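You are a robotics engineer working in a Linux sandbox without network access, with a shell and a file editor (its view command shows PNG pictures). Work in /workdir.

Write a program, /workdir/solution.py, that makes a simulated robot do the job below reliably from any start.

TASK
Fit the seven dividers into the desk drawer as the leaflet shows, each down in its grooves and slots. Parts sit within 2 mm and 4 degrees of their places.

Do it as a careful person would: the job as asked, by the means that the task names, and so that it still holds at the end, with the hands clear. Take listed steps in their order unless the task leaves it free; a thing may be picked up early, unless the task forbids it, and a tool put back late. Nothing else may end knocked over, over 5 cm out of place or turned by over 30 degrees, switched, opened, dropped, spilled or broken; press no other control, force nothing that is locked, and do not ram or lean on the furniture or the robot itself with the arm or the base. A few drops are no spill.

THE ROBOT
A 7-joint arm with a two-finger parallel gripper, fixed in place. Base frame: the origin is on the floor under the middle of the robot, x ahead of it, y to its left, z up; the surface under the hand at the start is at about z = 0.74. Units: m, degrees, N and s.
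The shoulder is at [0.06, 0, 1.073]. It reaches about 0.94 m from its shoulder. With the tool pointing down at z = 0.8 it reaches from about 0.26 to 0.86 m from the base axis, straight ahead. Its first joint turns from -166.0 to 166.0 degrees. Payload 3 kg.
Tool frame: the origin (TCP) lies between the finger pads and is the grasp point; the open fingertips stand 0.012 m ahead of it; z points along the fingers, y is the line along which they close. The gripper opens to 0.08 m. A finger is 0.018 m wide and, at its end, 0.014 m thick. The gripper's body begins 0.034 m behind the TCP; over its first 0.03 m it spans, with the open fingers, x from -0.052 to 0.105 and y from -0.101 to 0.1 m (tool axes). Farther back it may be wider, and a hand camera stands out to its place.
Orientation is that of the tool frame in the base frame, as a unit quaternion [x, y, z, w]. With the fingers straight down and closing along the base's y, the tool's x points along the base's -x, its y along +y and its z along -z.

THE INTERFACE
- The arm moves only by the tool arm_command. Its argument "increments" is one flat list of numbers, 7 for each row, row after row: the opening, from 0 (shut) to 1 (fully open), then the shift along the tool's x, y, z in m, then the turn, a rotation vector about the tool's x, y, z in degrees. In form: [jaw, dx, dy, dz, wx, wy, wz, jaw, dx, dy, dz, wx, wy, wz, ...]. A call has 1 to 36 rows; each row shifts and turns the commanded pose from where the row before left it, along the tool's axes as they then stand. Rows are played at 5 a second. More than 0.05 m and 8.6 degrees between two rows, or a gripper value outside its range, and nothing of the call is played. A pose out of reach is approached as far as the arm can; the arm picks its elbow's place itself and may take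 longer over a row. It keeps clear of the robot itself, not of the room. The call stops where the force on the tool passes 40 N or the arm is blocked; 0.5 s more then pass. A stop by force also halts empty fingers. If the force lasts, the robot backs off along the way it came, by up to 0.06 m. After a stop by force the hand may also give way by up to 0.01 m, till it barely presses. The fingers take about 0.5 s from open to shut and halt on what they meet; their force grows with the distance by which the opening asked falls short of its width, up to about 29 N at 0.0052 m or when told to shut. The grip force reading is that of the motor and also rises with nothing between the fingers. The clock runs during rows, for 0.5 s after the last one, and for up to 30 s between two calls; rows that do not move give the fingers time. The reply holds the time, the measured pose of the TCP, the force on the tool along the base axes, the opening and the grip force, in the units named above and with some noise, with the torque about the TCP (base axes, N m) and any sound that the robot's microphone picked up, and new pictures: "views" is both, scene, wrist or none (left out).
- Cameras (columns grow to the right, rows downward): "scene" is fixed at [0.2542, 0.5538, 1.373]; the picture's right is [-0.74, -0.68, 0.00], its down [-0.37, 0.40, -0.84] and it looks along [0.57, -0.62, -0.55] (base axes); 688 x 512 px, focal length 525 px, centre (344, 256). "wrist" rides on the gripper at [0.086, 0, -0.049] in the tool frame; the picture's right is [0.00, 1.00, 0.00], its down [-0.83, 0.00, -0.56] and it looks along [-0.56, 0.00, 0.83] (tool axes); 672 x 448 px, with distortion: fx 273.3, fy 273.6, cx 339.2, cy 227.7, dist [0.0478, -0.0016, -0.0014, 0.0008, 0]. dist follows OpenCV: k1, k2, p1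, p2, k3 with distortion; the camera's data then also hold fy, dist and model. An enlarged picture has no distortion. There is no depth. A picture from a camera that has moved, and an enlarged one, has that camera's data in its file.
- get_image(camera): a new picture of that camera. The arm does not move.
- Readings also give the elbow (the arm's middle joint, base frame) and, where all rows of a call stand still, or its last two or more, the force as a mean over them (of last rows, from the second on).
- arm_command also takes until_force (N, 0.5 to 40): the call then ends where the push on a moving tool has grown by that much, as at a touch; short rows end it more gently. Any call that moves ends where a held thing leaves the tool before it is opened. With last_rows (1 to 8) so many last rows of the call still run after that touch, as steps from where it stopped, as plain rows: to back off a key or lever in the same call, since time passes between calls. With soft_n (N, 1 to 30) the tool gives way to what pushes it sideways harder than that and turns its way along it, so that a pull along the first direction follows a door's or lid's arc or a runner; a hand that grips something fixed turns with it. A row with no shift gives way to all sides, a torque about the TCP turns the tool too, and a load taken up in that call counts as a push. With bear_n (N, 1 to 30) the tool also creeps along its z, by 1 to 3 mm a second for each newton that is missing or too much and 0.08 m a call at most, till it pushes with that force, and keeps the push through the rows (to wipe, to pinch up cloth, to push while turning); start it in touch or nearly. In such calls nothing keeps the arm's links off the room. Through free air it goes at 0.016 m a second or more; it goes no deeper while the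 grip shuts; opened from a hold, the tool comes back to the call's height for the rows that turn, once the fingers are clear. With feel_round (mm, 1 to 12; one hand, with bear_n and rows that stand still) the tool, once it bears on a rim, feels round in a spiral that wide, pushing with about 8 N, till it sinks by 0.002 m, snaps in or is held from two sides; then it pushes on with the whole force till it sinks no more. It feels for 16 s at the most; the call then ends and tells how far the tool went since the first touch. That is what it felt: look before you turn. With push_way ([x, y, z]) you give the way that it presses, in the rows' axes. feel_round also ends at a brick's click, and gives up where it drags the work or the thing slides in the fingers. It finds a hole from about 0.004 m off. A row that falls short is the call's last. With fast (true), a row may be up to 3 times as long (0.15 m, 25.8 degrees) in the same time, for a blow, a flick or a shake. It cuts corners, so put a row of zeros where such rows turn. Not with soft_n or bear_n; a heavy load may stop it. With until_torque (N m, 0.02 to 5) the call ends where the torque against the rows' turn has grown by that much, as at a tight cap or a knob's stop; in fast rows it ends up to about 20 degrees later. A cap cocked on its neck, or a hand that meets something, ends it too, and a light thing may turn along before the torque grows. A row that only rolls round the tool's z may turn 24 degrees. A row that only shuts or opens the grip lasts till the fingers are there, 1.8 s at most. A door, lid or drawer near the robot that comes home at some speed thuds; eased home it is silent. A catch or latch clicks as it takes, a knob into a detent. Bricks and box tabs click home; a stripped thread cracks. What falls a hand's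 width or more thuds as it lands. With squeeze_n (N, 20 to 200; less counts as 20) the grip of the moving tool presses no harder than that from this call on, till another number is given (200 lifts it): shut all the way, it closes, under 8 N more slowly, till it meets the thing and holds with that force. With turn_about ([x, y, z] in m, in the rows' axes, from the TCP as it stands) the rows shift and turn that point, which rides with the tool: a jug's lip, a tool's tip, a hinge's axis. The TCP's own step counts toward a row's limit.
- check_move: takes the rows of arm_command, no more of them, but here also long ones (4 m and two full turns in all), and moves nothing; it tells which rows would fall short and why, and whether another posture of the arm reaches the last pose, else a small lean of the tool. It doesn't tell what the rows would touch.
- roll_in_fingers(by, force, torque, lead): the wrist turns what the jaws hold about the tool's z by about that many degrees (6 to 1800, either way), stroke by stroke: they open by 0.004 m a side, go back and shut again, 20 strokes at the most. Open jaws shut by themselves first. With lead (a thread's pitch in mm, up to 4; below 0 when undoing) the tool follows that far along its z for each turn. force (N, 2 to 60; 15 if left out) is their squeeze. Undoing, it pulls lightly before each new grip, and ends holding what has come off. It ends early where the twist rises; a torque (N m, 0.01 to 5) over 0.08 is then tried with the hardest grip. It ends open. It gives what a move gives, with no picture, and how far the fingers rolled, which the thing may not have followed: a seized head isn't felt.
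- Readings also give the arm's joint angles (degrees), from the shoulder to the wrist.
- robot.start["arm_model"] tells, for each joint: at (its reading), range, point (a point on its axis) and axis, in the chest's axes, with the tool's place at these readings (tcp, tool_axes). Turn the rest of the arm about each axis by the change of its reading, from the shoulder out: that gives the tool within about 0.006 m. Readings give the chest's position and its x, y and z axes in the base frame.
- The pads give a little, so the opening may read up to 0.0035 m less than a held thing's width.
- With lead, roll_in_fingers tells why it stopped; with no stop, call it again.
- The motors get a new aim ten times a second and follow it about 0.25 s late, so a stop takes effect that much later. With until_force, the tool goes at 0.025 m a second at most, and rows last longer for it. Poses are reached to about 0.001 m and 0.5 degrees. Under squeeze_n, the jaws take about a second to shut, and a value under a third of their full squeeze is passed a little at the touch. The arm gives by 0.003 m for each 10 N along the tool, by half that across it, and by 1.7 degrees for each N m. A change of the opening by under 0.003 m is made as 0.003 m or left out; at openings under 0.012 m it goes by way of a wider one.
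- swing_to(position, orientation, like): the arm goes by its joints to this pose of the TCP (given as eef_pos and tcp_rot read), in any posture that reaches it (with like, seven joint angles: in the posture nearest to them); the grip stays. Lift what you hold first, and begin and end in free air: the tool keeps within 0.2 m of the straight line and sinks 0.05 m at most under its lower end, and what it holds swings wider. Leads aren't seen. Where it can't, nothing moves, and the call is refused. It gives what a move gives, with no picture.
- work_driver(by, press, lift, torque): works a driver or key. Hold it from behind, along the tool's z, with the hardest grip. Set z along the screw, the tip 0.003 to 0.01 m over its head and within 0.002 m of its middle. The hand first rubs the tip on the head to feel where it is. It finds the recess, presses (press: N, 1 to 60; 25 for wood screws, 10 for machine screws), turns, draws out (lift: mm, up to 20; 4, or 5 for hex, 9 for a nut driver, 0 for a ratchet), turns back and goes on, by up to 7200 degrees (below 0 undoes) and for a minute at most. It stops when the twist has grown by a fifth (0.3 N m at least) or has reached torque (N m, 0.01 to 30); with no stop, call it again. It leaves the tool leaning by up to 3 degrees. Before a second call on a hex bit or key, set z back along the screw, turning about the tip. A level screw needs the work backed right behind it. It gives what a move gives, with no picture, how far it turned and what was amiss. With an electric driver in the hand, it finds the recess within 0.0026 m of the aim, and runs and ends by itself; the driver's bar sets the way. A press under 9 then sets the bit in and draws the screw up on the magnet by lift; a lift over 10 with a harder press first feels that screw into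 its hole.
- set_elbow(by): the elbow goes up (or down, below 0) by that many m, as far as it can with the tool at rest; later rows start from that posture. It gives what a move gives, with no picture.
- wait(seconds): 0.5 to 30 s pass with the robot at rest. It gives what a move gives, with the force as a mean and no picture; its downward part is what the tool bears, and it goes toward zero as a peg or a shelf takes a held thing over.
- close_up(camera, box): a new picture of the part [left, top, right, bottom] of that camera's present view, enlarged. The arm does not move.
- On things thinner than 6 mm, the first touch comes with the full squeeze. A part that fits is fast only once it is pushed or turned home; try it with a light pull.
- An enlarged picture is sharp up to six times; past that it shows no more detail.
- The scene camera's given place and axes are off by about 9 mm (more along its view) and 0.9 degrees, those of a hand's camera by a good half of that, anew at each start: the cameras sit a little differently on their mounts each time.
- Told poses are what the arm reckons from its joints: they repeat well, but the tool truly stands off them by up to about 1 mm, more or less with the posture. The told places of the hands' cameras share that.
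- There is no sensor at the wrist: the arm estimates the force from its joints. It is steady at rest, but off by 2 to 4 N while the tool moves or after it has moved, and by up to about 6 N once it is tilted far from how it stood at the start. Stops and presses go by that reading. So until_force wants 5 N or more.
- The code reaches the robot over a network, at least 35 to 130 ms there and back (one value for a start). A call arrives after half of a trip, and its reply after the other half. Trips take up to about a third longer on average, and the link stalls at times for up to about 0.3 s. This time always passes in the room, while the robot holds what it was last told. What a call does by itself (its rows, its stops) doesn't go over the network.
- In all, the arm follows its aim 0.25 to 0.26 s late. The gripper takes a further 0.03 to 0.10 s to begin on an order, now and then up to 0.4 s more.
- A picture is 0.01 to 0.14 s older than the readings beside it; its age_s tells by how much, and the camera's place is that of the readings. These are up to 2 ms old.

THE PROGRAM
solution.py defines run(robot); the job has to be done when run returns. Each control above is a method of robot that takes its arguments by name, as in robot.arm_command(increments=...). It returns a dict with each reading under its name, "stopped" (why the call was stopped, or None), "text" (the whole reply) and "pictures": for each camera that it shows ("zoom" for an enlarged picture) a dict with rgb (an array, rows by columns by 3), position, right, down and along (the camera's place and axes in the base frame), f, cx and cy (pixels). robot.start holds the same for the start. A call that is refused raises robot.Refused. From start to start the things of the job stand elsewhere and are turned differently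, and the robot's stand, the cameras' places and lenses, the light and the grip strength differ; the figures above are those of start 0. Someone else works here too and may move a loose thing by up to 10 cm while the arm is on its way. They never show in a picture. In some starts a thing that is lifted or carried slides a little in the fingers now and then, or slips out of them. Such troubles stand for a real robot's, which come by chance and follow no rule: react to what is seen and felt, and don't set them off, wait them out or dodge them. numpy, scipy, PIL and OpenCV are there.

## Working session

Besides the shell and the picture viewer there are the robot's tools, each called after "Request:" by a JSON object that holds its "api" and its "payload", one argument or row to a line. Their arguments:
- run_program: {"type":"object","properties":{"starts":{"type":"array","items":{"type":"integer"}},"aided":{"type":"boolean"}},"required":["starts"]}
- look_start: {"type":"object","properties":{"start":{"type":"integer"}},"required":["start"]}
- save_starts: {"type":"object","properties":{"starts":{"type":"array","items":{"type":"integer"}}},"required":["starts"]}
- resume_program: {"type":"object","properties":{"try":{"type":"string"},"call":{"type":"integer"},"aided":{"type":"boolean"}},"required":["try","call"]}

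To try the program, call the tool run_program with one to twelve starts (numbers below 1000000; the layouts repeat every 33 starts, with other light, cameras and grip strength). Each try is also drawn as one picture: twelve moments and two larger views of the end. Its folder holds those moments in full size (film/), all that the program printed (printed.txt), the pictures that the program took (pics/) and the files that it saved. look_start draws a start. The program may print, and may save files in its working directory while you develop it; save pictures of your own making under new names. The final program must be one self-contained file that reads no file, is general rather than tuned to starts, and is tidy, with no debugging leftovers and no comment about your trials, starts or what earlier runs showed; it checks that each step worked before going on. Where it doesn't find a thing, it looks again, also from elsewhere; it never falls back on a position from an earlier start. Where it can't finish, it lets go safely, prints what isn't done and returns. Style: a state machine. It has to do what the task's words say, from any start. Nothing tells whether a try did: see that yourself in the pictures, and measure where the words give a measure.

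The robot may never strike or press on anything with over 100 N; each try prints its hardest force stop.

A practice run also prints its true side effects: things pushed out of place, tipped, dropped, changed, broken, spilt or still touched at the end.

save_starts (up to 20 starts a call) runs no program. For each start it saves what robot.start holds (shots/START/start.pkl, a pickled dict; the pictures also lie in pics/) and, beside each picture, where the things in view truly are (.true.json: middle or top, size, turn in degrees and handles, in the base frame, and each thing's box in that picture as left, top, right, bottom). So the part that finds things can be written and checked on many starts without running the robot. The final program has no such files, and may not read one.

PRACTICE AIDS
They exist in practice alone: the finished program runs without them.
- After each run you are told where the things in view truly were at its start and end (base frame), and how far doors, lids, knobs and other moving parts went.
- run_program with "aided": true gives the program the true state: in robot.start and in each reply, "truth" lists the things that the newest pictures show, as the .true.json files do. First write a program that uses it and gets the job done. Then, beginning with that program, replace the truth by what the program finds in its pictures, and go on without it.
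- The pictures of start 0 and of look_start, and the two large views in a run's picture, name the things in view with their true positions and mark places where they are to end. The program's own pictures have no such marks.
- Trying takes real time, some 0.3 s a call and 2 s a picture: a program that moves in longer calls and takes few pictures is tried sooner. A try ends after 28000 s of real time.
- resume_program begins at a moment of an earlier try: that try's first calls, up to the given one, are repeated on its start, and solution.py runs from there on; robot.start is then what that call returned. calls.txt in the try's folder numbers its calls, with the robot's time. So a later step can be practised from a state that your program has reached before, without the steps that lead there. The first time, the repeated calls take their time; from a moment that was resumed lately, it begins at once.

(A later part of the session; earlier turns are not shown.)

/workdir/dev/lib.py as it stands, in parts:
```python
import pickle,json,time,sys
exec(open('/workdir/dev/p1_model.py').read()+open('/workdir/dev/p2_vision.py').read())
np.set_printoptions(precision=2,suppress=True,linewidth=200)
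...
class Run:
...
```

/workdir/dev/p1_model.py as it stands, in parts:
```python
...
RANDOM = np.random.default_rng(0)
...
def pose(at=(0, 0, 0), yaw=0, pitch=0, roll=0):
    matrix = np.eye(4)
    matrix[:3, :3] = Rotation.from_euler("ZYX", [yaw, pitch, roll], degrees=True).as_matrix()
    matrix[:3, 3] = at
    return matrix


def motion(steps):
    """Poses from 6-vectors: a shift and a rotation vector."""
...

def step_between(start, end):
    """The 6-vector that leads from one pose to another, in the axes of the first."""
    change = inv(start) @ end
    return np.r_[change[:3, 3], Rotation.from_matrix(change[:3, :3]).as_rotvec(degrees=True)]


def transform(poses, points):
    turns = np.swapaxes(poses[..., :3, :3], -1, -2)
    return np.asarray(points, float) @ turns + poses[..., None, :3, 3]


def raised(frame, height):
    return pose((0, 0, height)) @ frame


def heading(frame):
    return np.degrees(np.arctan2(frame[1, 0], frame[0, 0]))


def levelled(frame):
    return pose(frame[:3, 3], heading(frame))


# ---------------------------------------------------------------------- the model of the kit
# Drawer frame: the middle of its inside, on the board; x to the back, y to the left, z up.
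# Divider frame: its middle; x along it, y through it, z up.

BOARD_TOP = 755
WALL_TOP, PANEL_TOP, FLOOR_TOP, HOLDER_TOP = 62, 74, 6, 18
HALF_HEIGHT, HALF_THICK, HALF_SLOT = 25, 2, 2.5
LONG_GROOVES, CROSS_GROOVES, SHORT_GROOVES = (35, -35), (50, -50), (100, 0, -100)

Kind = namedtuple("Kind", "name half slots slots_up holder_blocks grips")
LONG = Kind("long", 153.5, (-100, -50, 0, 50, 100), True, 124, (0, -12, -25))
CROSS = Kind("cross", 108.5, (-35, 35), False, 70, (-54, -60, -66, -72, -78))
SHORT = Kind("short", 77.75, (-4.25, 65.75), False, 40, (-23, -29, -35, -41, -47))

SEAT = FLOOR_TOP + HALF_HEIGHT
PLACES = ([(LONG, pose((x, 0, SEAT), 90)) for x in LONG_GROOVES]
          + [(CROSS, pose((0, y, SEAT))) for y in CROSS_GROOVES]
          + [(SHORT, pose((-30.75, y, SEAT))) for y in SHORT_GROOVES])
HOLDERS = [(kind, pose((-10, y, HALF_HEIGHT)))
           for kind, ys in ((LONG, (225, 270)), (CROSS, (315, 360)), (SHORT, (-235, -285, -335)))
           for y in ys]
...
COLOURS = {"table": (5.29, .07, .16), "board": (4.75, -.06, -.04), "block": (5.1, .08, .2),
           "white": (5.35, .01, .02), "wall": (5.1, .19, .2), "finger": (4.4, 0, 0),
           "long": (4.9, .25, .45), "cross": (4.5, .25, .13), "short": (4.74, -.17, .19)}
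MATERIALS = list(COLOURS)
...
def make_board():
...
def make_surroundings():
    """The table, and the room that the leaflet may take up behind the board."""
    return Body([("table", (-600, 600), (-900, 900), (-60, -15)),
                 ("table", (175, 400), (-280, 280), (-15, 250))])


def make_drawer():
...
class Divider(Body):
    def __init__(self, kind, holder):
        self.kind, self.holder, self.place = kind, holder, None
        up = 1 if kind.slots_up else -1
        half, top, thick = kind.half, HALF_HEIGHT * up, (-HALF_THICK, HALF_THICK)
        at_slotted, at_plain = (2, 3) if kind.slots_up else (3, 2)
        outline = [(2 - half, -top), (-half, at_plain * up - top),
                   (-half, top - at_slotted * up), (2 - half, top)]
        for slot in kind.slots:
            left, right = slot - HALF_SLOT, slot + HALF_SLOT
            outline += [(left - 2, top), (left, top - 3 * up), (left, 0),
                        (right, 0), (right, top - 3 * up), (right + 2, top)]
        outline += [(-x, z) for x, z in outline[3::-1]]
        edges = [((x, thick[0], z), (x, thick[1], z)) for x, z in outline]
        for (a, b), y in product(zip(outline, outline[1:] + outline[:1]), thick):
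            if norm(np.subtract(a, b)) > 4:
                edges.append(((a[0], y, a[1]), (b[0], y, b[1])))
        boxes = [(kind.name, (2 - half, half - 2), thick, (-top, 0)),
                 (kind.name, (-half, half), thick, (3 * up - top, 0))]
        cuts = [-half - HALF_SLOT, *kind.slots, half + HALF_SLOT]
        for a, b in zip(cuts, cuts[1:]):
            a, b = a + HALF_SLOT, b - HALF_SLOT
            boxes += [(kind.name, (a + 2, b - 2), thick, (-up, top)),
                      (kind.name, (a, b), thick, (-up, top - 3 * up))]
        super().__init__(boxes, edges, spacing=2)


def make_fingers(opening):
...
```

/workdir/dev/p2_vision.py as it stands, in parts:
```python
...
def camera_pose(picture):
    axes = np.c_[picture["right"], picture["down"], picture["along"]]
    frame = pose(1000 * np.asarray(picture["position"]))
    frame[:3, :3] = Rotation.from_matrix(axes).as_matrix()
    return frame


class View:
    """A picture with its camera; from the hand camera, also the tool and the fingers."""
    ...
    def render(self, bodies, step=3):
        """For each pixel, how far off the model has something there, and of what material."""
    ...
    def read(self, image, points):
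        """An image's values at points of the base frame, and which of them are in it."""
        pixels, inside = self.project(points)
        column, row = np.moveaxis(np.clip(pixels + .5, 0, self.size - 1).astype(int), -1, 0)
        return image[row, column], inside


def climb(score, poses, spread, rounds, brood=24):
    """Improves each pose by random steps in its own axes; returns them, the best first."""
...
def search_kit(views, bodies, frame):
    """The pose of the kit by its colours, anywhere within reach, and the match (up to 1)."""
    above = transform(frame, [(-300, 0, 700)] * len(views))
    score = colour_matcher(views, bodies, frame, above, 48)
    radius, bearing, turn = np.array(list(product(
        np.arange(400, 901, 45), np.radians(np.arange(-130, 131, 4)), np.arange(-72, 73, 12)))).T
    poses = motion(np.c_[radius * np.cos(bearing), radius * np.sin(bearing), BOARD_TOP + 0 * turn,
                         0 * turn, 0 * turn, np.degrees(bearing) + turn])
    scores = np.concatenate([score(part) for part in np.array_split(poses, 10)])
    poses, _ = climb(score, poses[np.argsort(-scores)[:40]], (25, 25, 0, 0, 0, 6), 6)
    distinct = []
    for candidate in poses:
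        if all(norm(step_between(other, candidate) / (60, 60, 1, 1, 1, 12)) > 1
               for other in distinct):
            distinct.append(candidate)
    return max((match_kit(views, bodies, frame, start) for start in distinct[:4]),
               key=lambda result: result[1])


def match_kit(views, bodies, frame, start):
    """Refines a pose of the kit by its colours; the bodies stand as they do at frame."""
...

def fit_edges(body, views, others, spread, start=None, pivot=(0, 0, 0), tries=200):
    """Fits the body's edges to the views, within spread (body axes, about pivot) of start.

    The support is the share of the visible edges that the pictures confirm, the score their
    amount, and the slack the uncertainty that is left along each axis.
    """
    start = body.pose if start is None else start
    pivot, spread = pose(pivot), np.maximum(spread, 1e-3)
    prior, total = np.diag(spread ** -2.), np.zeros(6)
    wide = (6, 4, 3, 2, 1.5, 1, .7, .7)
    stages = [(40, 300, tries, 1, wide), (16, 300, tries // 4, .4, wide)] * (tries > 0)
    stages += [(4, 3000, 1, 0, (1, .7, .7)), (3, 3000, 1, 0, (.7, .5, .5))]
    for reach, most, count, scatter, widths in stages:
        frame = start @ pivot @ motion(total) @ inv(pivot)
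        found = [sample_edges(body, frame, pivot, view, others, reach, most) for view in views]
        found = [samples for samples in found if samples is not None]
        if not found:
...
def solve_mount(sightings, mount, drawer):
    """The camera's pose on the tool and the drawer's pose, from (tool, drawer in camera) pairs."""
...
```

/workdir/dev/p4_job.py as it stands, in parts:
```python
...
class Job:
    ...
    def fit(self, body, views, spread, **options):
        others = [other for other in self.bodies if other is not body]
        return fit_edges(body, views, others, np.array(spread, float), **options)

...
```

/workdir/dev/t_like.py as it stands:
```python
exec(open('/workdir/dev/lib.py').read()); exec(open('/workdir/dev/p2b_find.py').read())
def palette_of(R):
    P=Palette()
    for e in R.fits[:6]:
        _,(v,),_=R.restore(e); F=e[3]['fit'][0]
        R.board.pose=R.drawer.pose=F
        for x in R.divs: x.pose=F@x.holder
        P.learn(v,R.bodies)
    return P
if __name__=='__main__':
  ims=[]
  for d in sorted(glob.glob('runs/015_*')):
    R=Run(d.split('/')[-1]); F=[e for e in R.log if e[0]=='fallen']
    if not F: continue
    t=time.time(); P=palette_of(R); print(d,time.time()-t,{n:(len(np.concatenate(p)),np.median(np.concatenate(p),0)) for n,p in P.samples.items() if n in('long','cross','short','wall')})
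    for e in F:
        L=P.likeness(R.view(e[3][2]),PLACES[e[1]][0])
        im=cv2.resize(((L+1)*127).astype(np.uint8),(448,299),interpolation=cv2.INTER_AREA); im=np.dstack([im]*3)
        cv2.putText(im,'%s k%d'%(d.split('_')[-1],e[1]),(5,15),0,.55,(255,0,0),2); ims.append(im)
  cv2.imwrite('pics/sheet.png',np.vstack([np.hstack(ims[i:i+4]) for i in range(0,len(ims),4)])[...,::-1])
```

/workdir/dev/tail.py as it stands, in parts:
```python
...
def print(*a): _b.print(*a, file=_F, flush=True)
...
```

```bash
cd /workdir; python3 - <<'E'
p='/workdir/dev/p1_model.py'; s=open(p).read()
s=s.replace('''def step_between(start, end):''','''def along(axis, amounts):
    """Poses that shift along (0 to 2) or turn about (3 to 5) one axis."""
    return motion(np.multiply.outer(amounts, np.eye(6)[axis]))


def step_between(start, end):''')
s=s.replace('''def levelled(frame):
    return pose(frame[:3, 3], heading(frame))
''','''def levelled(frame):
    return pose(frame[:3, 3], heading(frame))


def is_near(first, second, tolerances):
    return (np.abs(step_between(first, second)) < tolerances).all()


def distinct(poses, tolerances, most):
    """The numbers of the first poses that are not near one before them."""
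    kept = []
    for number, candidate in enumerate(poses):
        if not any(is_near(poses[other], candidate, tolerances) for other in kept):
            kept.append(number)
        if len(kept) == most:
            break
    return kept
''')
s=s.replace('''Kind = namedtuple("Kind", "name half slots slots_up holder_blocks grips")
LONG = Kind("long", 153.5, (-100, -50, 0, 50, 100), True, 124, (0, -12, -25))
CROSS = Kind("cross", 108.5, (-35, 35), False, 70, (-54, -60, -66, -72, -78))
SHORT = Kind("short", 77.75, (-4.25, 65.75), False, 40, (-23, -29, -35, -41, -47))
''','''Kind = namedtuple("Kind", "name half slots slots_up reversible holder_blocks grips")
LONG = Kind("long", 153.5, (-100, -50, 0, 50, 100), True, True, 124, (0, -12, -25))
CROSS = Kind("cross", 108.5, (-35, 35), False, True, 70, (-54, -60, -66, -72, -78))
SHORT = Kind("short", 77.75, (-4.25, 65.75), False, False, 40, (-23, -29, -35, -41, -47))
FLIPS = [pose(), pose(roll=180), pose(yaw=180), pose(pitch=180)]
''')
open(p,'w').write(s)

p='/workdir/dev/p2_vision.py'; s=open(p).read()
s=s.replace('''    distinct = []
    for candidate in poses:
        if all(norm(step_between(other, candidate) / (60, 60, 1, 1, 1, 12)) > 1
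               for other in distinct):
            distinct.append(candidate)
    return max((match_kit(views, bodies, frame, start) for start in distinct[:4]),
               key=lambda result: result[1])
''','''    starts = poses[distinct(poses, (50, 50, 1, 1, 1, 10), 4)]
    return max((match_kit(views, bodies, frame, start) for start in starts),
               key=lambda result: result[1])
''')
s=s.replace('''def fit_edges(body, views, others, spread, start=None, pivot=(0, 0, 0), tries=200):
    """Fits the body's edges to the views, within spread (body axes, about pivot) of start.
''','''def fit_edges(body, views, others, spread, start=None, pivot=np.eye(4), tries=200):
    """Fits the body's edges to the views, within spread of start (in the pivot's axes).
''')
s=s.replace('''    pivot, spread = pose(pivot), np.maximum(spread, 1e-3)
''','''    spread = np.array(spread, float)
''')
open(p,'w').write(s)
E
git -C /workdir status >/dev/null 2>&1; rm dev/p2b_find.py
mv dev/p3_arm.py dev/p5_arm.py; mv dev/p4_job.py dev/p6_job.py
cat > dev/p3_stray.py <<'E'
# ------------------------------------------------------------------ seeing a stray divider

# How a divider's colour changes when its face turns up to the light.
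LIT = {"long": (.55, -.08, .09), "cross": (.5, .07, .11), "short": (.25, .01, .04)}


class Palette:
    """The colour of each material in the present light, learnt from views of the known kit."""

    def __init__(self):
        self.samples = {name: np.array([colour]) for name, colour in COLOURS.items()}

    def learn(self, view, bodies):
        colours, materials = view.colours(1)[::3, ::3], view.render(bodies)[1]
        for number, name in enumerate(MATERIALS):
            inside = cv2.erode((materials == number).astype(np.uint8), np.ones((7, 7)))
            self.samples[name] = np.r_[self.samples[name], colours[inside[::3, ::3] > 0]]

    def likeness(self, view, kind):
        """For each pixel, from -1 to 1: whether its colour is that of this kind of divider."""
        colours, odds = view.colours(1), Counter(unknown=1)
        for name, samples in self.samples.items():
            middle = np.median(samples, axis=0)
            distances = norm((samples - middle)[:, 1:], axis=1)
            usual = samples[distances <= np.quantile(distances, .9)] - middle
            spread = usual.T @ usual / len(usual) + np.diag([.15, .014, .014]) ** 2
            for shift in np.linspace(0, LIT.get(name, 0), 3 if name in LIT else 1):
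                offsets = colours - middle - shift
                squares = (offsets @ inv(spread) * offsets).sum(2)
                odds[name] += (1 + squares / 6) ** -4.5 / np.sqrt(np.linalg.det(spread))
        return 2 * odds[kind.name] / sum(odds.values()) - 1


def stray_poses(kind, views, others, palette, frame):
    """The poses in which a divider best covers what has its colour and is not accounted for."""
    maps = []
    for view in views:
        depth, materials = view.render(others)
        known = (materials == MATERIALS.index(kind.name)).astype(np.uint8)
        likeness = palette.likeness(view, kind)
        likeness = np.minimum(likeness, 1 - cv2.dilate(known, np.ones((5, 5))))
        maps.append(np.dstack([cv2.GaussianBlur(likeness, (0, 0), 1), depth]))

    def evidence(points):
        for view, image in zip(views, maps):
            values, inside = view.read(image, points)
            rays = points - view.camera[:3, 3]
            distances = norm(rays, axis=-1)
            shown = inside & (distances < values[..., 1] + 2)
            yield values[..., 0] * shown, rays / distances[..., None]

    spots = np.array(list(product(np.linspace(-1, 1, 25), [0], np.linspace(-1, 1, 6))))
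    spots = spots * (kind.half - 2, 0, HALF_HEIGHT - 2)
    spots[:, 0] += RANDOM.uniform(-2, 2, len(spots))

    def score(poses):
        total = 0
        for values, rays in evidence(transform(poses, spots)):
            area = np.abs(rays @ poses[:, :3, :3]) @ (0, 1, HALF_THICK / HALF_HEIGHT)
            total = total + (values * area).mean(1)
        return total

    room = transform(frame, np.mgrid[-400:260:6, -560:560:6, -13:150:6].reshape(3, -1).T)
    votes = sum(values + np.minimum(values, 0) for values, _ in evidence(room))
    hull = room[votes > max(.6, .5 * votes.max())]
    if len(hull) < 10:
        return []
    first, second = hull[RANDOM.integers(len(hull), size=(2, 3000))]
    dx, dy, dz = (second - first).T
    poses = (along(5, np.degrees(np.arctan2(dy, dx)))
             @ along(4, np.degrees(np.arctan2(-dz, np.hypot(dx, dy))))
             @ along(3, RANDOM.uniform(0, 180, len(dx))))
    poses[:, :3, 3] = (first + second) / 2
    poses, _ = climb(score, poses[np.argsort(-score(poses))[:30]], (20, 8, 8, 25, 6, 6), 12)
    poses, scores = climb(score, poses[:8], (6, 3, 3, 8, 2, 2), 12)
    return poses[scores > max(.05, .7 * scores[0])]


def find_stray(divider, views, others, palette, frame):
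    """The pose of a divider that may lie anywhere and any way up, or None."""
    flips = FLIPS[:2 if divider.kind.reversible else 4]
    starts = [start @ flip for start in stray_poses(divider.kind, views, others, palette, frame)
              for flip in flips]
    fits = [fit_edges(divider, views, others, (4, 2, 2, 5, 1.5, 1.5), starts[number])
            for number in distinct(starts, (8, 4, 4, 10, 3, 3), 12)]
    fits = [fit for fit in fits if fit.support > .55 and fit.slack.max() < 1]
    return max(fits, key=lambda fit: fit.score * fit.support ** 2).pose if fits else None


E
cat > dev/p4_grips.py <<'E'
# ------------------------------------------------------------------ gripping a stray divider

TOOL_DOWN = pose(pitch=180)
GRIP_HEIGHT = 14            # of the TCP over the middle of a divider, in the usual grip
SCOOP_RADIUS = 40           # from the edge that a finger raises to the line that it pivots on
FACES, EDGES = 2 * HALF_THICK, 2 * HALF_HEIGHT

# The hand as boxes in the tool frame, drawn out backward along the way that it comes.
# The fingertips are taken short, since they may touch what a divider lies on.
HAND = np.array([[(-22, 22), (-102, 102), (-400, -34)], [(-53, -28), (-26, 26), (-400, -44)],
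                 [(20, 80), (-7, 7), (-400, -62)], [(65, 106), (-15, 15), (-400, -45)],
                 [(-48, 48), (-48, 48), (-400, -105)]])
FINGER = np.array([[(-9.5, 9.5), (0, 14), (-400, 9)], [(-10, 10), (1, 20), (-400, -5)],
                   [(-11, 11), (1, 27), (-400, -16)]])

# Arrays, one row for each way to grip: the hand comes to start, goes on to end and shuts on
# that size; grasp is then the divider's pose in the tool frame.
Grips = namedtuple("Grips", "cost opening size start end grasp")


def hand_clearance(tools, openings, bodies):
    """For each tool pose, the least gap between the hand and the bodies (by separating axes)."""
    tools, least = inv(tools), np.full(len(tools), 20.)
    hand = np.r_[HAND, FINGER, FINGER * [[1], [-1], [1]]]
    sides = np.r_[np.zeros(len(HAND)), np.ones(len(FINGER)), -np.ones(len(FINGER))]
    middles = hand.mean(2) + np.multiply.outer(np.outer(openings, sides), (0, .5, 0))
    halves = np.ptp(hand, axis=2) / 2
    for body in bodies:
        frames = tools @ body.pose
        own = np.swapaxes(frames[:, :3, :3], 1, 2)
        crossed = np.cross(own[:, :, None], np.eye(3)).reshape(-1, 9, 3)
        axes = np.concatenate([np.tile(np.eye(3), (len(own), 1, 1)), own, crossed + 1e-9], axis=1)
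        axes = np.swapaxes(axes / norm(axes, axis=2, keepdims=True), 1, 2)
        for box in body.boxes:
            apart = np.abs((transform(frames, [box.mean(1)]) - middles) @ axes)
            reach = halves @ np.abs(axes) + (np.ptp(box, axis=1) / 2 @ np.abs(own @ axes))[:, None]
            least = np.minimum(least, (apart - reach).max(2).min(1))
    return least


def spots_along(kind):
    count = int((kind.half - 10) / 12)
    return np.r_[np.linspace(-1, 1, 2 * count + 1) * (kind.half - 10), kind.grips[::2]]


def scoop(frame, lean, opening):
    """Where a divider comes to when a finger raises its top edge by that angle, and where it
    would have to be for the finger to begin just under that edge."""
    pivot = pose((0, 0, HALF_HEIGHT - SCOOP_RADIUS))
    end = frame @ pivot @ along(3, lean) @ inv(pivot)
    across, back = SCOOP_RADIUS * np.sin(np.radians(lean)), SCOOP_RADIUS * np.cos(np.radians(lean))
    free = opening / 2 - HALF_THICK - 4
    return end, end @ along(1, across - np.clip(across, -free, free)) @ along(2, back - SCOOP_RADIUS)


def face_grips(kind, frame):
    """The grips on both faces, reaching over the top edge of frame."""
    spot, height, swing, lean, opening = np.array(list(product(
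        spots_along(kind), (GRIP_HEIGHT, 22), range(-15, 61, 15), range(-45, 46, 15), (16, 28)))).T
    offset = along(0, spot) @ along(2, height) @ along(4, swing) @ TOOL_DOWN
    end, start = scoop(frame, lean, opening)
    cost = (np.abs(spot - kind.grips[len(kind.grips) // 2]) / 100 + (spot / 100) ** 2
            + (swing / 30) ** 2 + (lean / 15) ** 2 + .7 * (height > GRIP_HEIGHT) + .7 * (opening < 20))
    cost[end[:, 2, 2] < frame[2, 2] - 1e-6] = np.inf
    return Grips(cost, opening, FACES + 0 * cost, start @ offset, end @ offset, inv(offset))


def edge_grips(kind, frame):
    """The grips on both long edges, reaching over the +y face of frame."""
    spot, depth, swing, lean, opening = np.array(list(product(
        spots_along(kind), (2.5, 6, 11), range(-15, 31, 15), range(-16, 17, 8), (57, 64)))).T
    rise = HALF_HEIGHT * np.abs(np.sin(np.radians(lean)))
    offset = (along(0, spot) @ pose(roll=-90) @ along(2, 12 - depth - rise)
              @ along(4, swing) @ along(3, lean) @ TOOL_DOWN)
    cost = (5 + (spot / 60) ** 2 + (swing / 20) ** 2 + (lean / 10) ** 2 + (11 - depth) / 5
            + .7 * (opening < 60))
    cost[depth + 2 * rise > 17] = np.inf
    return Grips(cost, opening, EDGES + 0 * cost, frame @ offset, frame @ offset, inv(offset))


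def plan_grips(divider, others, by_edges, whim):
    """The ways to grip a divider where it lies that keep the hand clear, the best first."""
    kind, parts = divider.kind, []
    for number, flip in enumerate(FLIPS):
        same = number == 0 or (number == 2 and kind.reversible)
        for grips in [face_grips(kind, divider.pose @ flip)] + by_edges * [edge_grips(kind, divider.pose @ flip)]:
            if not same:
                grips = grips._replace(grasp=grips.grasp @ flip, cost=grips.cost + 12 * (grips.size == FACES))
            parts.append(grips)
    grips = Grips(*map(np.concatenate, zip(*parts)))
    tilt = np.degrees(np.arccos(np.clip(-grips.end[:, 2, 2], -1, 1)))
    cost = (grips.cost + (tilt / 25) ** 2 + np.where(tilt > 62, np.inf, 0)
            + (np.maximum(np.abs(wrist_turn(grips.end) - 45) - 110, 0) / 30) ** 2
            + RANDOM.uniform(0, whim, len(tilt)))
    chosen = np.flatnonzero(np.isfinite(cost))
    for tools, bodies in ((grips.start, others), (grips.start, [divider]), (grips.end, others)):
        gaps = hand_clearance(tools[chosen], grips.opening[chosen], bodies)
        cost[chosen] += (np.maximum(5 - gaps, 0) / 3) ** 2
        chosen = chosen[gaps > 1.5]
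    chosen = chosen[np.argsort(cost[chosen])]
    chosen = chosen[distinct(grips.end[chosen], (60, 60, 60, 10, 10, 10), 20)]
    return [Grips(*[values[number] for values in grips._replace(cost=cost)]) for number in chosen]


def wrist_turn(tools):
    """The tool's yaw from the arm's bearing, counted within the range of the last joint."""
    yaw = np.arctan2(-tools[..., 0, 1], tools[..., 1, 1])
    bearing = np.arctan2(tools[..., 1, 3], tools[..., 0, 3])
    return (np.degrees(yaw - bearing) + 135) % 360 - 135


E
sed -i "s#open('/workdir/dev/p2_vision.py').read())#open('/workdir/dev/p2_vision.py').read()+open('/workdir/dev/p3_stray.py').read()+open('/workdir/dev/p4_grips.py').read())#" dev/lib.py
sed -i "s#; exec(open('/workdir/dev/p2b_find.py').read())##" dev/t_like.py
cat > dev/t_find.py <<'E'
__name__='x'
exec(open('/workdir/dev/t_like.py').read())
out=[]
for d in sorted(glob.glob('runs/015_*')):
    R=Run(d.split('/')[-1]); F=[e for e in R.log if e[0]=='fallen']
    if not F: continue
    P=palette_of(R); S=make_surroundings(); found={}
    for e in F:
        for b,p in zip(R.bodies,e[5]): b.pose=p
        for k,p in found.items(): R.divs[k].pose=p
        S.pose=R.board.pose; D=R.divs[e[1]]
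        views=[R.view(n,c) for n,c in zip(e[3],e[4])]
        others=[b for b in R.bodies if b is not D]+[S]
        t=time.time(); p=find_stray(D,views,others,P,R.board.pose); t1=time.time()
        if p is None: print(d,e[1],'none'); continue
        D.pose=found[e[1]]=p
        tr=min((x for x in e[6] if x['name'].startswith(D.kind.name)),key=lambda x:norm(np.array(x['centre'])*1000-p[:3,3]))
        G=plan_grips(D,others,True,0); t2=time.time()
        print(d[-7:],e[1],'t %.1f %.1f'%(t1-t,t2-t1),'err',(p[:3,3]-np.array(tr['centre'])*1000).round(1),'tilt',tr['tilt'],round(np.degrees(np.arccos(p[2,2]))),len(G))
        for g in G[:1]: print('      cost %.1f open %d size %d tilt %.0f'%(g.cost,g.opening,g.size,np.degrees(np.arccos(-g.end[2,2]))),step_between(np.eye(4),inv(g.grasp)@TOOL_DOWN).round(),step_between(g.start,g.end).round())
E
python3 dev/t_find.py
```

```text
start11 1 t 4.1 1.6 err [ 0.  -0.6  1. ] tilt 86 86 20
      cost 6.5 open 64 size 50 tilt 14 [ 65.   1.   0. -90.  -0.   0.] [-0.  0. -0. -0.  0. -0.]
start11 2 t 2.6 1.3 err [ 0.3 -0.2  0.6] tilt 105 105 20
      cost 5.9 open 64 size 50 tilt 15 [-37.   1.   0. -90.  -0.   0.] [ 0. -0.  0.  0.  0. -0.]
start11 5 t 2.6 0.3 err [-0.6 -1.1  1.1] tilt 27 27 15
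      cost 0.6 open 28 size 4 tilt 12 [-23.   0.  14.   0.  15.   0.] [ 0. -0.  0. -0. -0.  0.]
start12 4 t 2.9 0.8 err [-0.7 -1.1  0.2] tilt 17 17 20
      cost 0.6 open 28 size 4 tilt 17 [-35.   0.  14.   0.  -0.   0.] [-0. -0.  0. -0. -0. -0.]
start12 6 t 3.3 1.0 err [-0.5 -1.2 -0.2] tilt 90 90 16
      cost 7.5 open 64 size 50 tilt 8 [ 0. -6. -0. 98. -0. -0.] [ 0. -0.  0. -0. -0. -0.]
start13 3 t 2.9 0.4 err [-0.4 -0.3  0.1] tilt 0 0 19
      cost 0.4 open 28 size 4 tilt 0 [-49.   0.  14.   0.  -0.   0.] [0. 0. 0. 0. 0. 0.]
start13 6 t 2.7 0.4 err [-0.2 -1.4  0.1] tilt 0 0 18
      cost 0.1 open 28 size 4 tilt 0 [-35.   0.  14.   0.  -0.   0.] [ 0. -0.  0.  0.  0.  0.]
start14 1 t 4.4 1.9 err [ 1.2 -1.5  1.4] tilt 84 84 20
      cost 5.2 open 64 size 50 tilt 9 [ 13.   1.   0. -90.  -0.   0.] [ 0. -0.  0.  0.  0. -0.]
start14 3 t 3.1 1.0 err [ 2.2 -1.2  0.2] tilt 81 81 0
start14 4 t 3.4 0.8 err [ 1.4 -0.9  0.6] tilt 91 91 20
      cost 7.0 open 64 size 50 tilt 11 [68. -1. -0. 89. 12. 12.] [-0. -0. -0.  0. -0. -0.]
start16 0 t 3.5 2.0 err [ 1.8  0.3 -0.3] tilt 58 58 20
      cost 4.7 open 28 size 4 tilt 41 [-52.   0.  14.   0. -15.   0.] [-0.  2. -1.  0.  0.  0.]
start16 2 t 3.6 1.8 err [1.3 0.2 0.3] tilt 90 90 20
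      cost 5.0 open 64 size 50 tilt 0 [ -0.   1.  -0.   0. 127. 127.] [ 0.  0.  0. -0.  0.  0.]
start16 5 t 3.0 0.3 err [ 0.7 -0.3  0.1] tilt 0 0 14
      cost 0.1 open 28 size 4 tilt 0 [-35.   0.  14.   0.  -0.   0.] [ 0.  0.  0. -0.  0.  0.]
start17 0 t 5.4 0.4 err [ 0.4 -0.8  0.8] tilt 11 11 20
      cost 0.2 open 28 size 4 tilt 11 [-13.   0.  14.   0.  -0.   0.] [-0.  0.  0.  0.  0.  0.]
start17 2 t 3.3 0.5 err [ 0.1 -0.   0.3] tilt 0 0 20
      cost 0.4 open 28 size 4 tilt 0 [-49.   0.  14.   0.  -0.   0.] [-0.  0. -0.  0. -0.  0.]
start17 4 t 2.9 0.3 err [-0.6 -0.9  1.1] tilt 0 0 15
      cost 0.1 open 28 size 4 tilt 0 [-35.   0.  14.   0.  -0.   0.] [-0. -0.  0. -0.  0.  0.]
start18 5 t 3.0 0.4 err [-1.  -0.2 -0.1] tilt 0 0 18
      cost 0.1 open 28 size 4 tilt 0 [-35.   0.  14.   0.  -0.   0.] [0. 0. 0. 0. 0. 0.]
start18 6 t 3.0 0.1 err [-1.3 -0.9  0.1] tilt 0 0 0
_start4 3 t 3.0 0.4 err [ 1.5 -1.6  0.7] tilt 0 0 20
      cost 0.4 open 28 size 4 tilt 0 [-49.   0.  14.   0.  -0.   0.] [ 0.  0.  0.  0. -0.  0.]
_start4 5 t 2.9 0.4 err [ 1.3 -1.3  0.9] tilt 0 0 18
      cost 0.1 open 28 size 4 tilt 0 [-35.   0.  14.   0.  -0.   0.] [ 0. -0. -0.  0.  0. -0.]<string>:630: RuntimeWarning: invalid value encountered in multiply
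<string>:643: RuntimeWarning: invalid value encountered in multiply
```

```bash
cd /workdir; python3 - <<'E'
p='/workdir/dev/p4_grips.py'; s=open(p).read()
s=s.replace("FACES + 0 * cost","np.full(len(cost), FACES)").replace("EDGES + 0 * cost","np.full(len(cost), EDGES)")
open(p,'w').write(s)
E
cat > dev/p5_arm.py <<'E'
# ---------------------------------------------------------------------------------- the arm

SHOULDER, REACH = np.array([60, 0]), 785
TOUCH_FORCE, FULL_OPENING = 8, 80


class Slipped(Exception):
    """What the fingers held has left them."""


class Arm:
    """Moves the tool to poses of the base frame, and takes pictures."""

    def __init__(self, robot):
        self.robot = robot
        self.note(robot.start)
        self.aim, self.opening, self.load = self.tool, FULL_OPENING, None
        self.told_mount = inv(self.tool) @ camera_pose(robot.start["pictures"]["wrist"])
        self.mount = self.told_mount

    def note(self, reply):
        self.tool = pose(1000 * np.asarray(reply["eef_pos"]))
        self.tool[:3, :3] = Rotation.from_quat(reply["tcp_rot"]).as_matrix()
        self.width = 1000 * reply["width"]

    def rows_through(self, targets, stride, turn=7):
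        """The rows that lead through the targets, and the aim after each."""
        rows, aims = [], [self.aim]
        for target in targets:
            start, whole = aims[-1], step_between(aims[-1], target)
            count = int(max(norm(whole[:3]) / stride, norm(whole[3:]) / turn)) + 1
            for share in np.arange(1, count + 1) / count:
                step = step_between(aims[-1], start @ motion(whole * share))
                step = np.r_[step[:3].round(1), step[3:].round(2)]
                rows.append([self.opening / FULL_OPENING, *step[:3] / 1000, *step[3:]])
                aims.append(aims[-1] @ motion(step))
        rest = [self.opening / FULL_OPENING] + 6 * [0]
        return rows + 2 * [rest], aims[1:] + 2 * aims[-1:]

    def reaches(self, *targets):
        rows, _ = self.rows_through(targets, 150, 30)
        return "short" not in self.robot.check_move(increments=np.ravel(rows[:36]).tolist())["text"]

    def move(self, *targets, stride=35, **options):
        """Goes through the targets in straight lines; tells whether nothing stopped it."""
        rows, aims = self.rows_through(targets, stride)
        for first in range(0, len(rows), 36):
            part = slice(first, first + 36)
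            reply = self.robot.arm_command(increments=np.ravel(rows[part]).tolist(), **options)
            self.note(reply)
            arrived = not reply["stopped"] and is_near(aims[part][-1], self.tool, (4, 4, 4, 2, 2, 2))
            self.aim = aims[part][-1] if arrived else self.tool
            if self.load and not self.spans(self.load):
                self.load = None
                raise Slipped
            if not arrived:
                return False
        return True

    def touch(self, target, force=TOUCH_FORCE):
        """Goes gently toward the target; tells whether the way was free."""
        return self.move(target, stride=4, until_force=force)

    def spans(self, size):
        return .85 * size - 1.4 < self.width < size + 2.5

    def grip(self, size):
        """Shuts the fingers; tells whether they hold something of that size."""
        self.open(0)
        self.load = size if self.spans(size) else None
        return self.load is not None

    def open(self, opening):
        self.opening, self.load = opening, None
        self.move(self.aim)

    def view_of(self, picture):
        tool = camera_pose(picture) @ inv(self.told_mount)
        return View(picture, tool, self.width, self.mount)

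    def look(self):
        return self.view_of(self.robot.get_image(camera="wrist")["pictures"]["wrist"])

    def look_from_room(self):
        return View(self.robot.get_image(camera="scene")["pictures"]["scene"])


E
cat > dev/p6_job.py <<'E'
# ---------------------------------------------------------------------------------- the job

TRAVEL_HEIGHT, SEARCH_HEIGHT = 140, 200     # of the TCP over the board
CLEAR, HOVER, ENTERED = 100, 66, 55         # of a held divider's lowest point over the board
APPROACH_OPENING, RELEASE_OPENING, LOOSE_OPENING = 24, 16, 12
CALIBRATION_POSES = [pose((-30, 0, 185), 0, 15), pose((-20, -10, 160), -60), pose((-10, 0, 160)),
                     pose((-60, 0, 210), 0, -15), pose((-20, -20, 170), 80)]
SEARCH_ANGLES = [(70, 0), (10, 15), (-55, 0)]
SEARCH_SPOTS = [(-30, 0), (-30, 280), (-30, -280), (-240, 0), (-240, 280), (-240, -280),
                (-60, 470), (-60, -470)]

# The top of the drawer's front panel serves to change grips: a divider stands on it,
# or lies on it with its top edge jutting out toward the robot.
STANDING = pose((-125, 0, PANEL_TOP + HALF_HEIGHT), 90)
LYING = pose((-128, 0, PANEL_TOP + HALF_THICK), 90, 0, -90)


class GiveUp(Exception):
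    """A step has failed too often."""


def lower_corners(kind, frame):
    return transform(frame, [(-kind.half, 0, -HALF_HEIGHT), (kind.half, 0, -HALF_HEIGHT)])


class Job:
    """The state machine: each state is a method that returns the next one."""

    def __init__(self, robot):
        self.arm, self.palette = Arm(robot), Palette()
        self.board, self.drawer, self.surroundings = make_board(), make_drawer(), make_surroundings()
        self.dividers = [Divider(kind, holder) for kind, holder in HOLDERS]
        self.bodies = [self.board, self.drawer, *self.dividers]
        self.set_kit(pose((700, 0, BOARD_TOP)))
        pictures = robot.start["pictures"]
        self.views = [View(pictures["scene"]), self.arm.view_of(pictures["wrist"])]
        self.number = self.divider = self.grasp = self.grip = None
        self.spots, self.attempts = [], Counter()

    # ---------------------------------------------------------------- helpers: the model

    def attempt(self, what, most):
        """Counts an attempt at a step for the present divider; returns how many came before."""
        before = self.attempts[what, self.number]
        if before == most:
            raise GiveUp(f"could not {what}")
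        self.attempts[what, self.number] += 1
        return before

    def set_kit(self, frame):
        change = frame @ inv(self.board.pose)
        for body in (self.surroundings, *self.bodies):
            body.pose = change @ body.pose
        self.set_drawer(frame)

    def set_drawer(self, frame):
        self.drawer.pose = frame
        for divider in self.dividers:
            if divider.place is not None:
                divider.pose = frame @ PLACES[divider.place][1]

    def others(self, body):
        return [other for other in self.bodies if other is not body]

    def place(self):
        return self.drawer.pose @ PLACES[self.number][1]

    def height(self, frame):
        return frame[2, 3] - self.drawer.pose[2, 3]

    def lower_edge(self):
        """The heights of the two ends of the divider's lower edge."""
        return lower_corners(self.divider.kind, inv(self.drawer.pose) @ self.divider.pose)[:, 2]

    def usual_grasp(self, frame):
        """The grasp that keeps the divider within reach both at frame and at its place."""
        for spot in self.divider.kind.grips:
            offset = pose((spot, 0, GRIP_HEIGHT)) @ TOOL_DOWN
            if all(norm((at @ offset)[:2, 3] - SHOULDER) < REACH for at in (frame, self.place())):
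                break
        return inv(offset)

    def grasp_is_good(self):
        return self.arm.load == FACES and is_near(
            inv(self.usual_grasp(self.place())), inv(self.grasp), (18, 3, 7, 3, 6, 3))

    # --------------------------------------------------------------- helpers: looking

    def fit(self, body, views, spread, **options):
        return fit_edges(body, views, self.others(body), spread, **options)

    def fit_drawer(self, view, spread):
        fit = self.fit(self.drawer, [view], spread)
        found = fit.support > .48 and fit.score > 600
        if found:
            self.set_drawer(fit.pose)
        return found

    def look_at_kit(self):
        """A view whose camera is set right by the drawer, where enough of that shows."""
        view = self.arm.look()
        fit = self.fit(self.drawer, [view], (2, 2, 1, .3, .3, .5))
        if fit.support > .48 and fit.slack[:3].max() < .15:
            view.camera = self.drawer.pose @ inv(fit.pose) @ view.camera
        return view

    def look_round(self, spot):
        """Views of a point of the base frame from several sides."""
        views, self.arm.opening = [], FULL_OPENING
        for yaw, pitch in SEARCH_ANGLES:
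            tool = pose(spot, heading(self.drawer.pose) + yaw, pitch) @ TOOL_DOWN
            camera = tool @ self.arm.mount @ pose(roll=10)
            self.travel(pose(spot - camera[:3, 3] - 250 * camera[:3, 2]) @ tool, SEARCH_HEIGHT)
            views.append(self.look_at_kit())
        return views

    def measure_grasp(self, view):
        """Updates how the divider sits in the fingers; tells whether it was seen there."""
        options = dict(start=view.tool @ self.grasp, pivot=inv(self.grasp))
        roll = .03 if self.arm.load == FACES else 8
        turned = self.fit(self.divider, [view], (.3, .3, .3, .03, 3, .2), **options)
        slid = self.fit(self.divider, [view], (4, .3, 12, roll, 5, .2), **options)
        fit = slid if slid.score > 1.15 * turned.score else turned
        if fit.support > .5:
            self.grasp = inv(view.tool) @ fit.pose
        self.divider.pose = view.tool @ self.grasp
        return fit.support > .5

    def seating(self, divider, number, views):
        """How far the worse end of a divider stands out of its place, or None if it is not there."""
        place = self.drawer.pose @ PLACES[number][1]
        fit = self.fit(divider, views, (.5, .4, 4, .4, 2, .15), start=place)
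        ends = lower_corners(divider.kind, inv(place) @ fit.pose)
        return np.abs(ends[:, 2] + HALF_HEIGHT).max() if fit.support > .58 else None

    # ---------------------------------------------------------------- helpers: moving

    def over_drawer(self, offset):
        return levelled(self.drawer.pose) @ offset @ TOOL_DOWN

    def at_height(self, tool, height):
        return raised(tool, height - self.height(tool))

    def route(self, target, height=TRAVEL_HEIGHT):
        """Waypoints to the target, so high that the hand and its load clear the kit."""
        stops = [self.arm.aim, target]
        turn = wrist_turn(target) - wrist_turn(self.arm.aim)
        if abs(turn) > 120:
            halfway = pose(yaw=turn / 2) @ self.arm.aim
            halfway[:3, 3] = (self.arm.aim[:3, 3] + target[:3, 3]) / 2
            stops.insert(1, halfway)
        points = np.array([corner for box in HAND for corner in product(*box)])
        if self.arm.load:
            points = np.r_[points, transform(self.grasp, list(product(*self.divider.bounds[0])))]
        turns = np.concatenate([start @ motion(np.outer(np.linspace(0, 1, 9), step_between(start, end)))
                                for start, end in zip(stops, stops[1:])])
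        height = max(height, self.height(target), CLEAR - (turns[:, 2, :3] @ points.T).min())
        return [self.at_height(stop, height) for stop in stops] + [target]

    def travel(self, target, height=TRAVEL_HEIGHT):
        return self.arm.move(*self.route(target, height), stride=25 if self.arm.load else 35)

    def back_off(self, distance):
        self.arm.move(self.arm.aim @ pose((0, 0, -distance)), stride=12)

    def tool_for(self, frame, lower_edge):
        """The tool's pose that has the held divider over frame, its lower edge at that height."""
        return raised(frame, lower_edge - FLOOR_TOP) @ inv(self.grasp)

    def lower(self, height, force=TOUCH_FORCE):
        """Lowers the held divider till its lower edge is that high, or till it meets something."""
        return self.arm.touch(raised(self.arm.aim, height - self.lower_edge().mean()), force)

    def set_on_panel(self, frame):
        """Brings the held divider down on the front panel, in that pose of the drawer frame."""
        self.set_drawer(self.board.pose)
        over_panel = self.arm.aim.copy()
        over_panel[:2, 3] = (self.drawer.pose @ frame @ inv(self.grasp))[:2, 3]
        self.travel(over_panel)
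        self.travel(raised(self.drawer.pose @ frame @ inv(self.grasp), 25))
        self.measure_grasp(self.arm.look())
        target = self.drawer.pose @ frame @ inv(self.grasp)
        self.arm.move(raised(target, 12), stride=8)
        self.arm.touch(raised(target, -1.5), 6)
        self.divider.pose = self.drawer.pose @ frame

    # ------------------------------------------------------------ states: finding the kit

    def survey(self):
        """Finds the kit by its colours, then measures the drawer from above."""
        self.attempt("find the drawer", 5)
        self.set_kit(search_kit(self.views, self.bodies, self.board.pose)[0])
        self.travel(self.over_drawer(pose((-50, 0, 260))))
        view = self.arm.look()
        self.set_kit(match_kit([view], self.bodies, self.board.pose, self.board.pose)[0])
        if not self.fit_drawer(view, (10, 10, 5, .7, .7, 2)):
            return self.stand_back
        self.set_kit(levelled(self.drawer.pose))
        return self.calibrate

    def stand_back(self):
        """Takes new views for a survey, from higher up and from another side each time."""
        side = (-1) ** self.attempts["find the drawer", self.number]
        self.travel(self.over_drawer(pose((-200, 150 * side, 320), -25 * side)))
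        self.views = [self.arm.look_from_room(), self.arm.look()]
        return self.survey

    def calibrate(self):
        """Measures the camera's mount, the drawer's pose and the colours from several views."""
        sightings, self.views = [], []
        for offset in CALIBRATION_POSES:
            self.arm.move(self.over_drawer(offset))
            view = self.arm.look()
            if self.fit_drawer(view, (5, 5, 4, .7, .7, 1)):
                sightings.append((view.tool, inv(view.camera) @ self.drawer.pose))
                self.set_kit(self.drawer.pose)
                self.palette.learn(view, self.bodies)
        if len(sightings) < len(CALIBRATION_POSES) - 1:
            return self.stand_back
        self.arm.mount, frame = solve_mount(sightings, self.arm.told_mount, self.drawer.pose)
        self.set_kit(levelled(frame))
        return self.lift if self.arm.load else self.choose

    # ---------------------------------------------------------- states: fitting a divider

    def choose(self):
        """Takes on the leaflet's next place."""
        filled = {divider.place for divider in self.dividers}
        self.number = next((n for n in range(len(PLACES)) if n not in filled), None)
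        if self.number is None:
            return self.review
        self.divider = next(divider for divider in self.dividers
                            if divider.place is None and divider.kind is PLACES[self.number][0])
        in_holder = is_near(self.board.pose @ self.divider.holder, self.divider.pose, (20, 3, 3, 5, 3, 3))
        return self.locate if in_holder else self.search

    def locate(self):
        """Measures the divider in its holder from close by."""
        self.arm.opening = APPROACH_OPENING
        self.grasp = self.usual_grasp(self.divider.pose)
        self.travel(raised(levelled(self.divider.pose) @ inv(self.grasp), 45))
        fit = self.fit(self.divider, [self.arm.look()], (6, 4, .7, .5, .1, 1))
        if fit.support < .6:
            return self.search
        self.divider.pose = fit.pose
        return self.pick

    def pick(self):
        target = levelled(self.divider.pose) @ inv(self.grasp)
        self.arm.move(raised(target, 25))
        if self.arm.touch(target) and self.arm.grip(FACES):
            view = self.arm.look()
            offset = step_between(view.tool @ TOOL_DOWN, self.divider.pose)
            self.grasp = TOOL_DOWN @ motion(offset * (1, 0, 1, 0, 1, 0))
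            if self.measure_grasp(view):
                self.arm.move(raised(self.arm.aim, 25), stride=8)
                return self.carry
        return self.let_go

    def carry(self):
        self.travel(self.tool_for(levelled(self.place()), HOVER + 25))
        view = self.arm.look()
        if not self.measure_grasp(view) or not self.grasp_is_good():
            return self.regrip
        return self.align if self.fit_drawer(view, (4, 4, 2, .3, .3, 1)) else self.stand_back

    def align(self):
        """Steers the divider, just over the walls, till both its ends are over their grooves."""
        self.attempt("line the divider up with its grooves", 12)
        aim = self.tool_for(levelled(self.place()), HOVER)
        for count in range(16):
            # The joints stick on small steps, so each try comes in afresh from the same side.
            self.arm.move(raised(aim, 8) @ pose(yaw=1.5), raised(aim, 4), aim, stride=8)
            view = self.arm.look()
            if not (self.measure_grasp(view) and self.grasp_is_good()
                    and self.fit_drawer(view, (2, 2, 1, .15, .15, .5))):
                break
            ends = lower_corners(self.divider.kind, inv(self.place()) @ self.divider.pose)
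            across, lengthwise = np.abs(ends[:, 1]).max(), abs(ends[:, 0].mean())
            level = np.abs(self.lower_edge() - HOVER).max() < 2.5
            if level and max(across, lengthwise) < .4 + .03 * count:
                return self.enter
            miss = step_between(view.tool, self.tool_for(self.place(), HOVER))
            miss[3] = 0
            aim = aim @ motion(miss * (1 if count == 0 or not level else .6))
        return self.carry

    def enter(self):
        """Lowers the divider a little way into its grooves, and sees that both ends went in."""
        self.lower(ENTERED)
        if self.measure_grasp(self.arm.look()) and np.abs(self.lower_edge() - ENTERED).max() < 2:
            return self.seat
        self.arm.move(raised(self.arm.aim, 18), stride=6)
        return self.align

    def seat(self):
        self.lower(FLOOR_TOP - 1)
        self.arm.open(RELEASE_OPENING)
        self.back_off(30)
        self.divider.pose = self.place()
        return self.inspect

    def inspect(self):
        """Measures the divider in the drawer from two sides."""
        self.attempt("get the divider down in its grooves", 10)
        side = PLACES[self.number][1][1, 3]
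        self.arm.move(self.at_height(self.arm.aim, TRAVEL_HEIGHT))
        views = [self.look_at_kit()]
        self.travel(self.over_drawer(pose((-45, side - np.copysign(100, side), TRAVEL_HEIGHT))))
        views.append(self.look_at_kit())
        error = self.seating(self.divider, self.number, views)
        if error is not None and error < 1.5:
            self.divider.place = self.number
            return self.choose
        return self.search if error is None or self.attempts["press it home", self.number] else self.press

    def press(self):
        """Pushes a divider that stands high down with the fingertips, near each end."""
        self.attempt("press it home", 3)
        self.arm.opening = 0
        for end in (-1, 1):
            target = self.place() @ pose((end * (self.divider.kind.half - 30), 0, HALF_HEIGHT + 11)) @ TOOL_DOWN
            self.travel(raised(target, 25))
            self.arm.touch(target, 15)
        return self.inspect

    def review(self):
        """Measures all dividers once more, with the hand clear of the drawer."""
        self.attempt("keep all dividers down", 4)
        views = self.look_round(transform(self.drawer.pose, [(-15, 0, 40)])[0])
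        for divider in self.dividers:
            error = self.seating(divider, divider.place, views)
            if error is None or error > 1.8:
                self.divider, self.number, divider.place = divider, divider.place, None
                return self.inspect
        return None

    # ------------------------------------------------- states: taking up a stray divider

    def slipped(self):
        self.divider.pose = self.arm.tool @ self.grasp
        return self.let_go

    def let_go(self):
        self.arm.open(self.arm.width + 16)
        self.back_off(30)
        return self.search

    def search(self):
        """Makes sure of the drawer, and lists where to look: first where the divider was last."""
        self.attempt("take the divider up", 20)
        self.arm.opening = FULL_OPENING
        self.set_drawer(self.board.pose)
        self.travel(self.over_drawer(pose((-30, 0, SEARCH_HEIGHT))), SEARCH_HEIGHT)
        last, self.divider.pose = self.divider.pose, raised(self.divider.pose, -1000)
        found = self.fit_drawer(self.arm.look(), (4, 4, 2, .3, .3, 1))
        if not found or not is_near(self.board.pose, self.drawer.pose, (3, 3, 3, 1, 1, 1)):
            return self.stand_back
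        self.set_drawer(self.board.pose)
        self.spots = [(inv(self.board.pose) @ last)[:2, 3], *SEARCH_SPOTS]
        return self.scan

    def scan(self):
        if not self.spots:
            raise GiveUp("could not find the divider")
        self.attempt("find the divider", 60)
        spot = transform(self.board.pose, [(*self.spots.pop(0), 30)])[0]
        self.views = self.look_round(spot)
        others = [self.surroundings, *self.others(self.divider)]
        found = find_stray(self.divider, self.views, others, self.palette, self.board.pose)
        if found is None:
            return self.scan
        if norm(found[:2, 3] - spot[:2]) > 110:
            self.spots.insert(0, (inv(self.board.pose) @ found)[:2, 3])
            return self.scan
        self.divider.pose = found
        flips = FLIPS[::2] if self.divider.kind.reversible else FLIPS[:1]
        if any(is_near(self.place(), found @ flip, (2, 2, 1.5, 2, 1, 1)) for flip in flips):
            return self.inspect
        return self.plan

    def plan(self):
        """Chooses a grip that is clear and in reach; after failures, less by the book."""
        whim = min(self.attempts["get a grip", self.number], 4)
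        seen = inv(self.board.pose) @ self.divider.pose
        juts_out = norm((seen[:3, 3] - LYING[:3, 3])[::2]) < 6 and seen[0, 2] < -.98
        others = [self.surroundings, *self.others(self.divider)]
        for self.grip in plan_grips(self.divider, others, not juts_out, whim):
            if self.arm.reaches(*self.route(self.grip.start @ pose((0, 0, -40)), SEARCH_HEIGHT),
                                self.grip.start):
                return self.take
        return self.nudge

    def take(self):
        """Measures the divider once more from close by, and grips it as planned."""
        grip, self.arm.opening = self.grip, self.grip.opening
        self.travel(grip.start @ pose((0, 0, -40)), SEARCH_HEIGHT)
        fit = self.fit(self.divider, [self.arm.look()], (1.5, 1.5, 1.5, 1, .3, .3))
        change = fit.pose @ inv(self.divider.pose) if fit.support > .5 else np.eye(4)
        start, end = change @ grip.start, change @ grip.end
        self.arm.move(start @ pose((0, 0, -32)), stride=8)
        self.arm.touch(start, 6)
        if is_near(start, self.arm.tool, (3, 3, 4, 2, 2, 2)):
            if not np.allclose(start, end):
                self.arm.touch(end)
            self.grasp = grip.grasp
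            if self.arm.grip(grip.size):
                return self.lift
        self.attempt("get a grip", 10)
        return self.let_go

    def lift(self):
        """Lifts the divider clear, and goes on by how it sits in the fingers."""
        self.attempt("bring the divider upright", 25)
        self.measure_grasp(self.arm.look())
        if not self.arm.touch(raised(self.arm.aim, 45), 20):
            self.attempt("get a grip", 10)
            return self.let_go
        self.arm.move(self.route(self.arm.aim)[0], stride=12)
        self.measure_grasp(self.arm.look())
        if self.grasp_is_good():
            return self.carry
        upright = self.arm.load == FACES and self.grasp[1, 1] > .9 and self.grasp[2, 2] < 0
        return self.regrip if upright else self.lay

    def regrip(self):
        """Stands the divider on the panel between loose fingers, and shifts to the usual grip."""
        self.attempt("change the grip", 10)
        self.set_on_panel(STANDING)
        self.grasp = self.usual_grasp(self.place())
        target = self.divider.pose @ inv(self.grasp)
        turned = target.copy()
        turned[:3, 3] = self.arm.aim[:3, 3]
        self.arm.open(LOOSE_OPENING)
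        self.arm.move(turned, target, stride=8)
        return self.lift if self.arm.grip(FACES) else self.let_go

    def lay(self):
        """Lays the divider flat on the panel, where a finger can get under its edge."""
        tool = inv(self.grasp)
        if self.arm.load == EDGES:
            self.set_on_panel(LYING @ pose((35, 0, 0)) if tool[1, 2] * LYING[2, 1] < 0
                              else LYING @ pose((35, 0, 0), 180))
            self.arm.open(64)
        else:
            flip = max(FLIPS, key=lambda flip: (flip @ tool)[1, 1] - (flip @ tool)[2, 2])
            self.grasp = self.grasp @ flip
            end, start = scoop(LYING @ pose((35, 0, 0)), 45, 28)
            self.set_on_panel(inv(np.eye(4)) @ end)
            self.arm.open(28)
            self.arm.move(self.drawer.pose @ start @ inv(self.grasp), stride=3)
        self.back_off(40)
        return self.search

    def nudge(self):
        raise GiveUp("no grip")


def run(robot):
    job = Job(robot)
    state = job.survey
    try:
        while state:
            try:
                state = state()
            except Slipped:
                state = job.slipped
        print("All seven dividers are in place.")
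    except GiveUp as reason:
        print("Not done:", reason)
        job.arm.look()
        job.arm.look_from_room()
E
python3 - <<'E'
p='/workdir/dev/p1_model.py'; s=open(p).read()
s=s.replace('''        super().__init__(boxes, edges, spacing=2)
''','''        super().__init__(boxes, edges, spacing=2)
        self.pose = holder
''')
open(p,'w').write(s)
E
python3 - <<'E'
exec(open('/workdir/dev/lib.py').read())
L=pose((-128, 0, PANEL_TOP + HALF_THICK), 90, 0, -90); print(L); print(scoop(L,45,28)); print(scoop(L,np.array(45.),28)[0]@pose((0,0,22))@TOOL_DOWN)
E
```

```text
[[   0.   -0.   -1. -128.]
 [   1.    0.    0.    0.]
 [   0.   -1.    0.   76.]
 [   0.    0.    0.    1.]]
(array([[   0.  ,   -0.71,   -0.71, -123.61],
       [   1.  ,    0.  ,    0.  ,   -0.  ],
       [   0.  ,   -0.71,    0.71,   86.61],
       [   0.  ,    0.  ,    0.  ,    1.  ]]), array([[   0.  ,   -0.71,   -0.71, -129.67],
       [   1.  ,    0.  ,    0.  ,    0.  ],
       [   0.  ,   -0.71,    0.71,   63.98],
       [   0.  ,    0.  ,    0.  ,    1.  ]]))
[[  -0.     -0.71    0.71 -139.16]
 [  -1.      0.     -0.      0.  ]
 [  -0.     -0.71   -0.71  102.16]
 [   0.      0.      0.      1.  ]]
```

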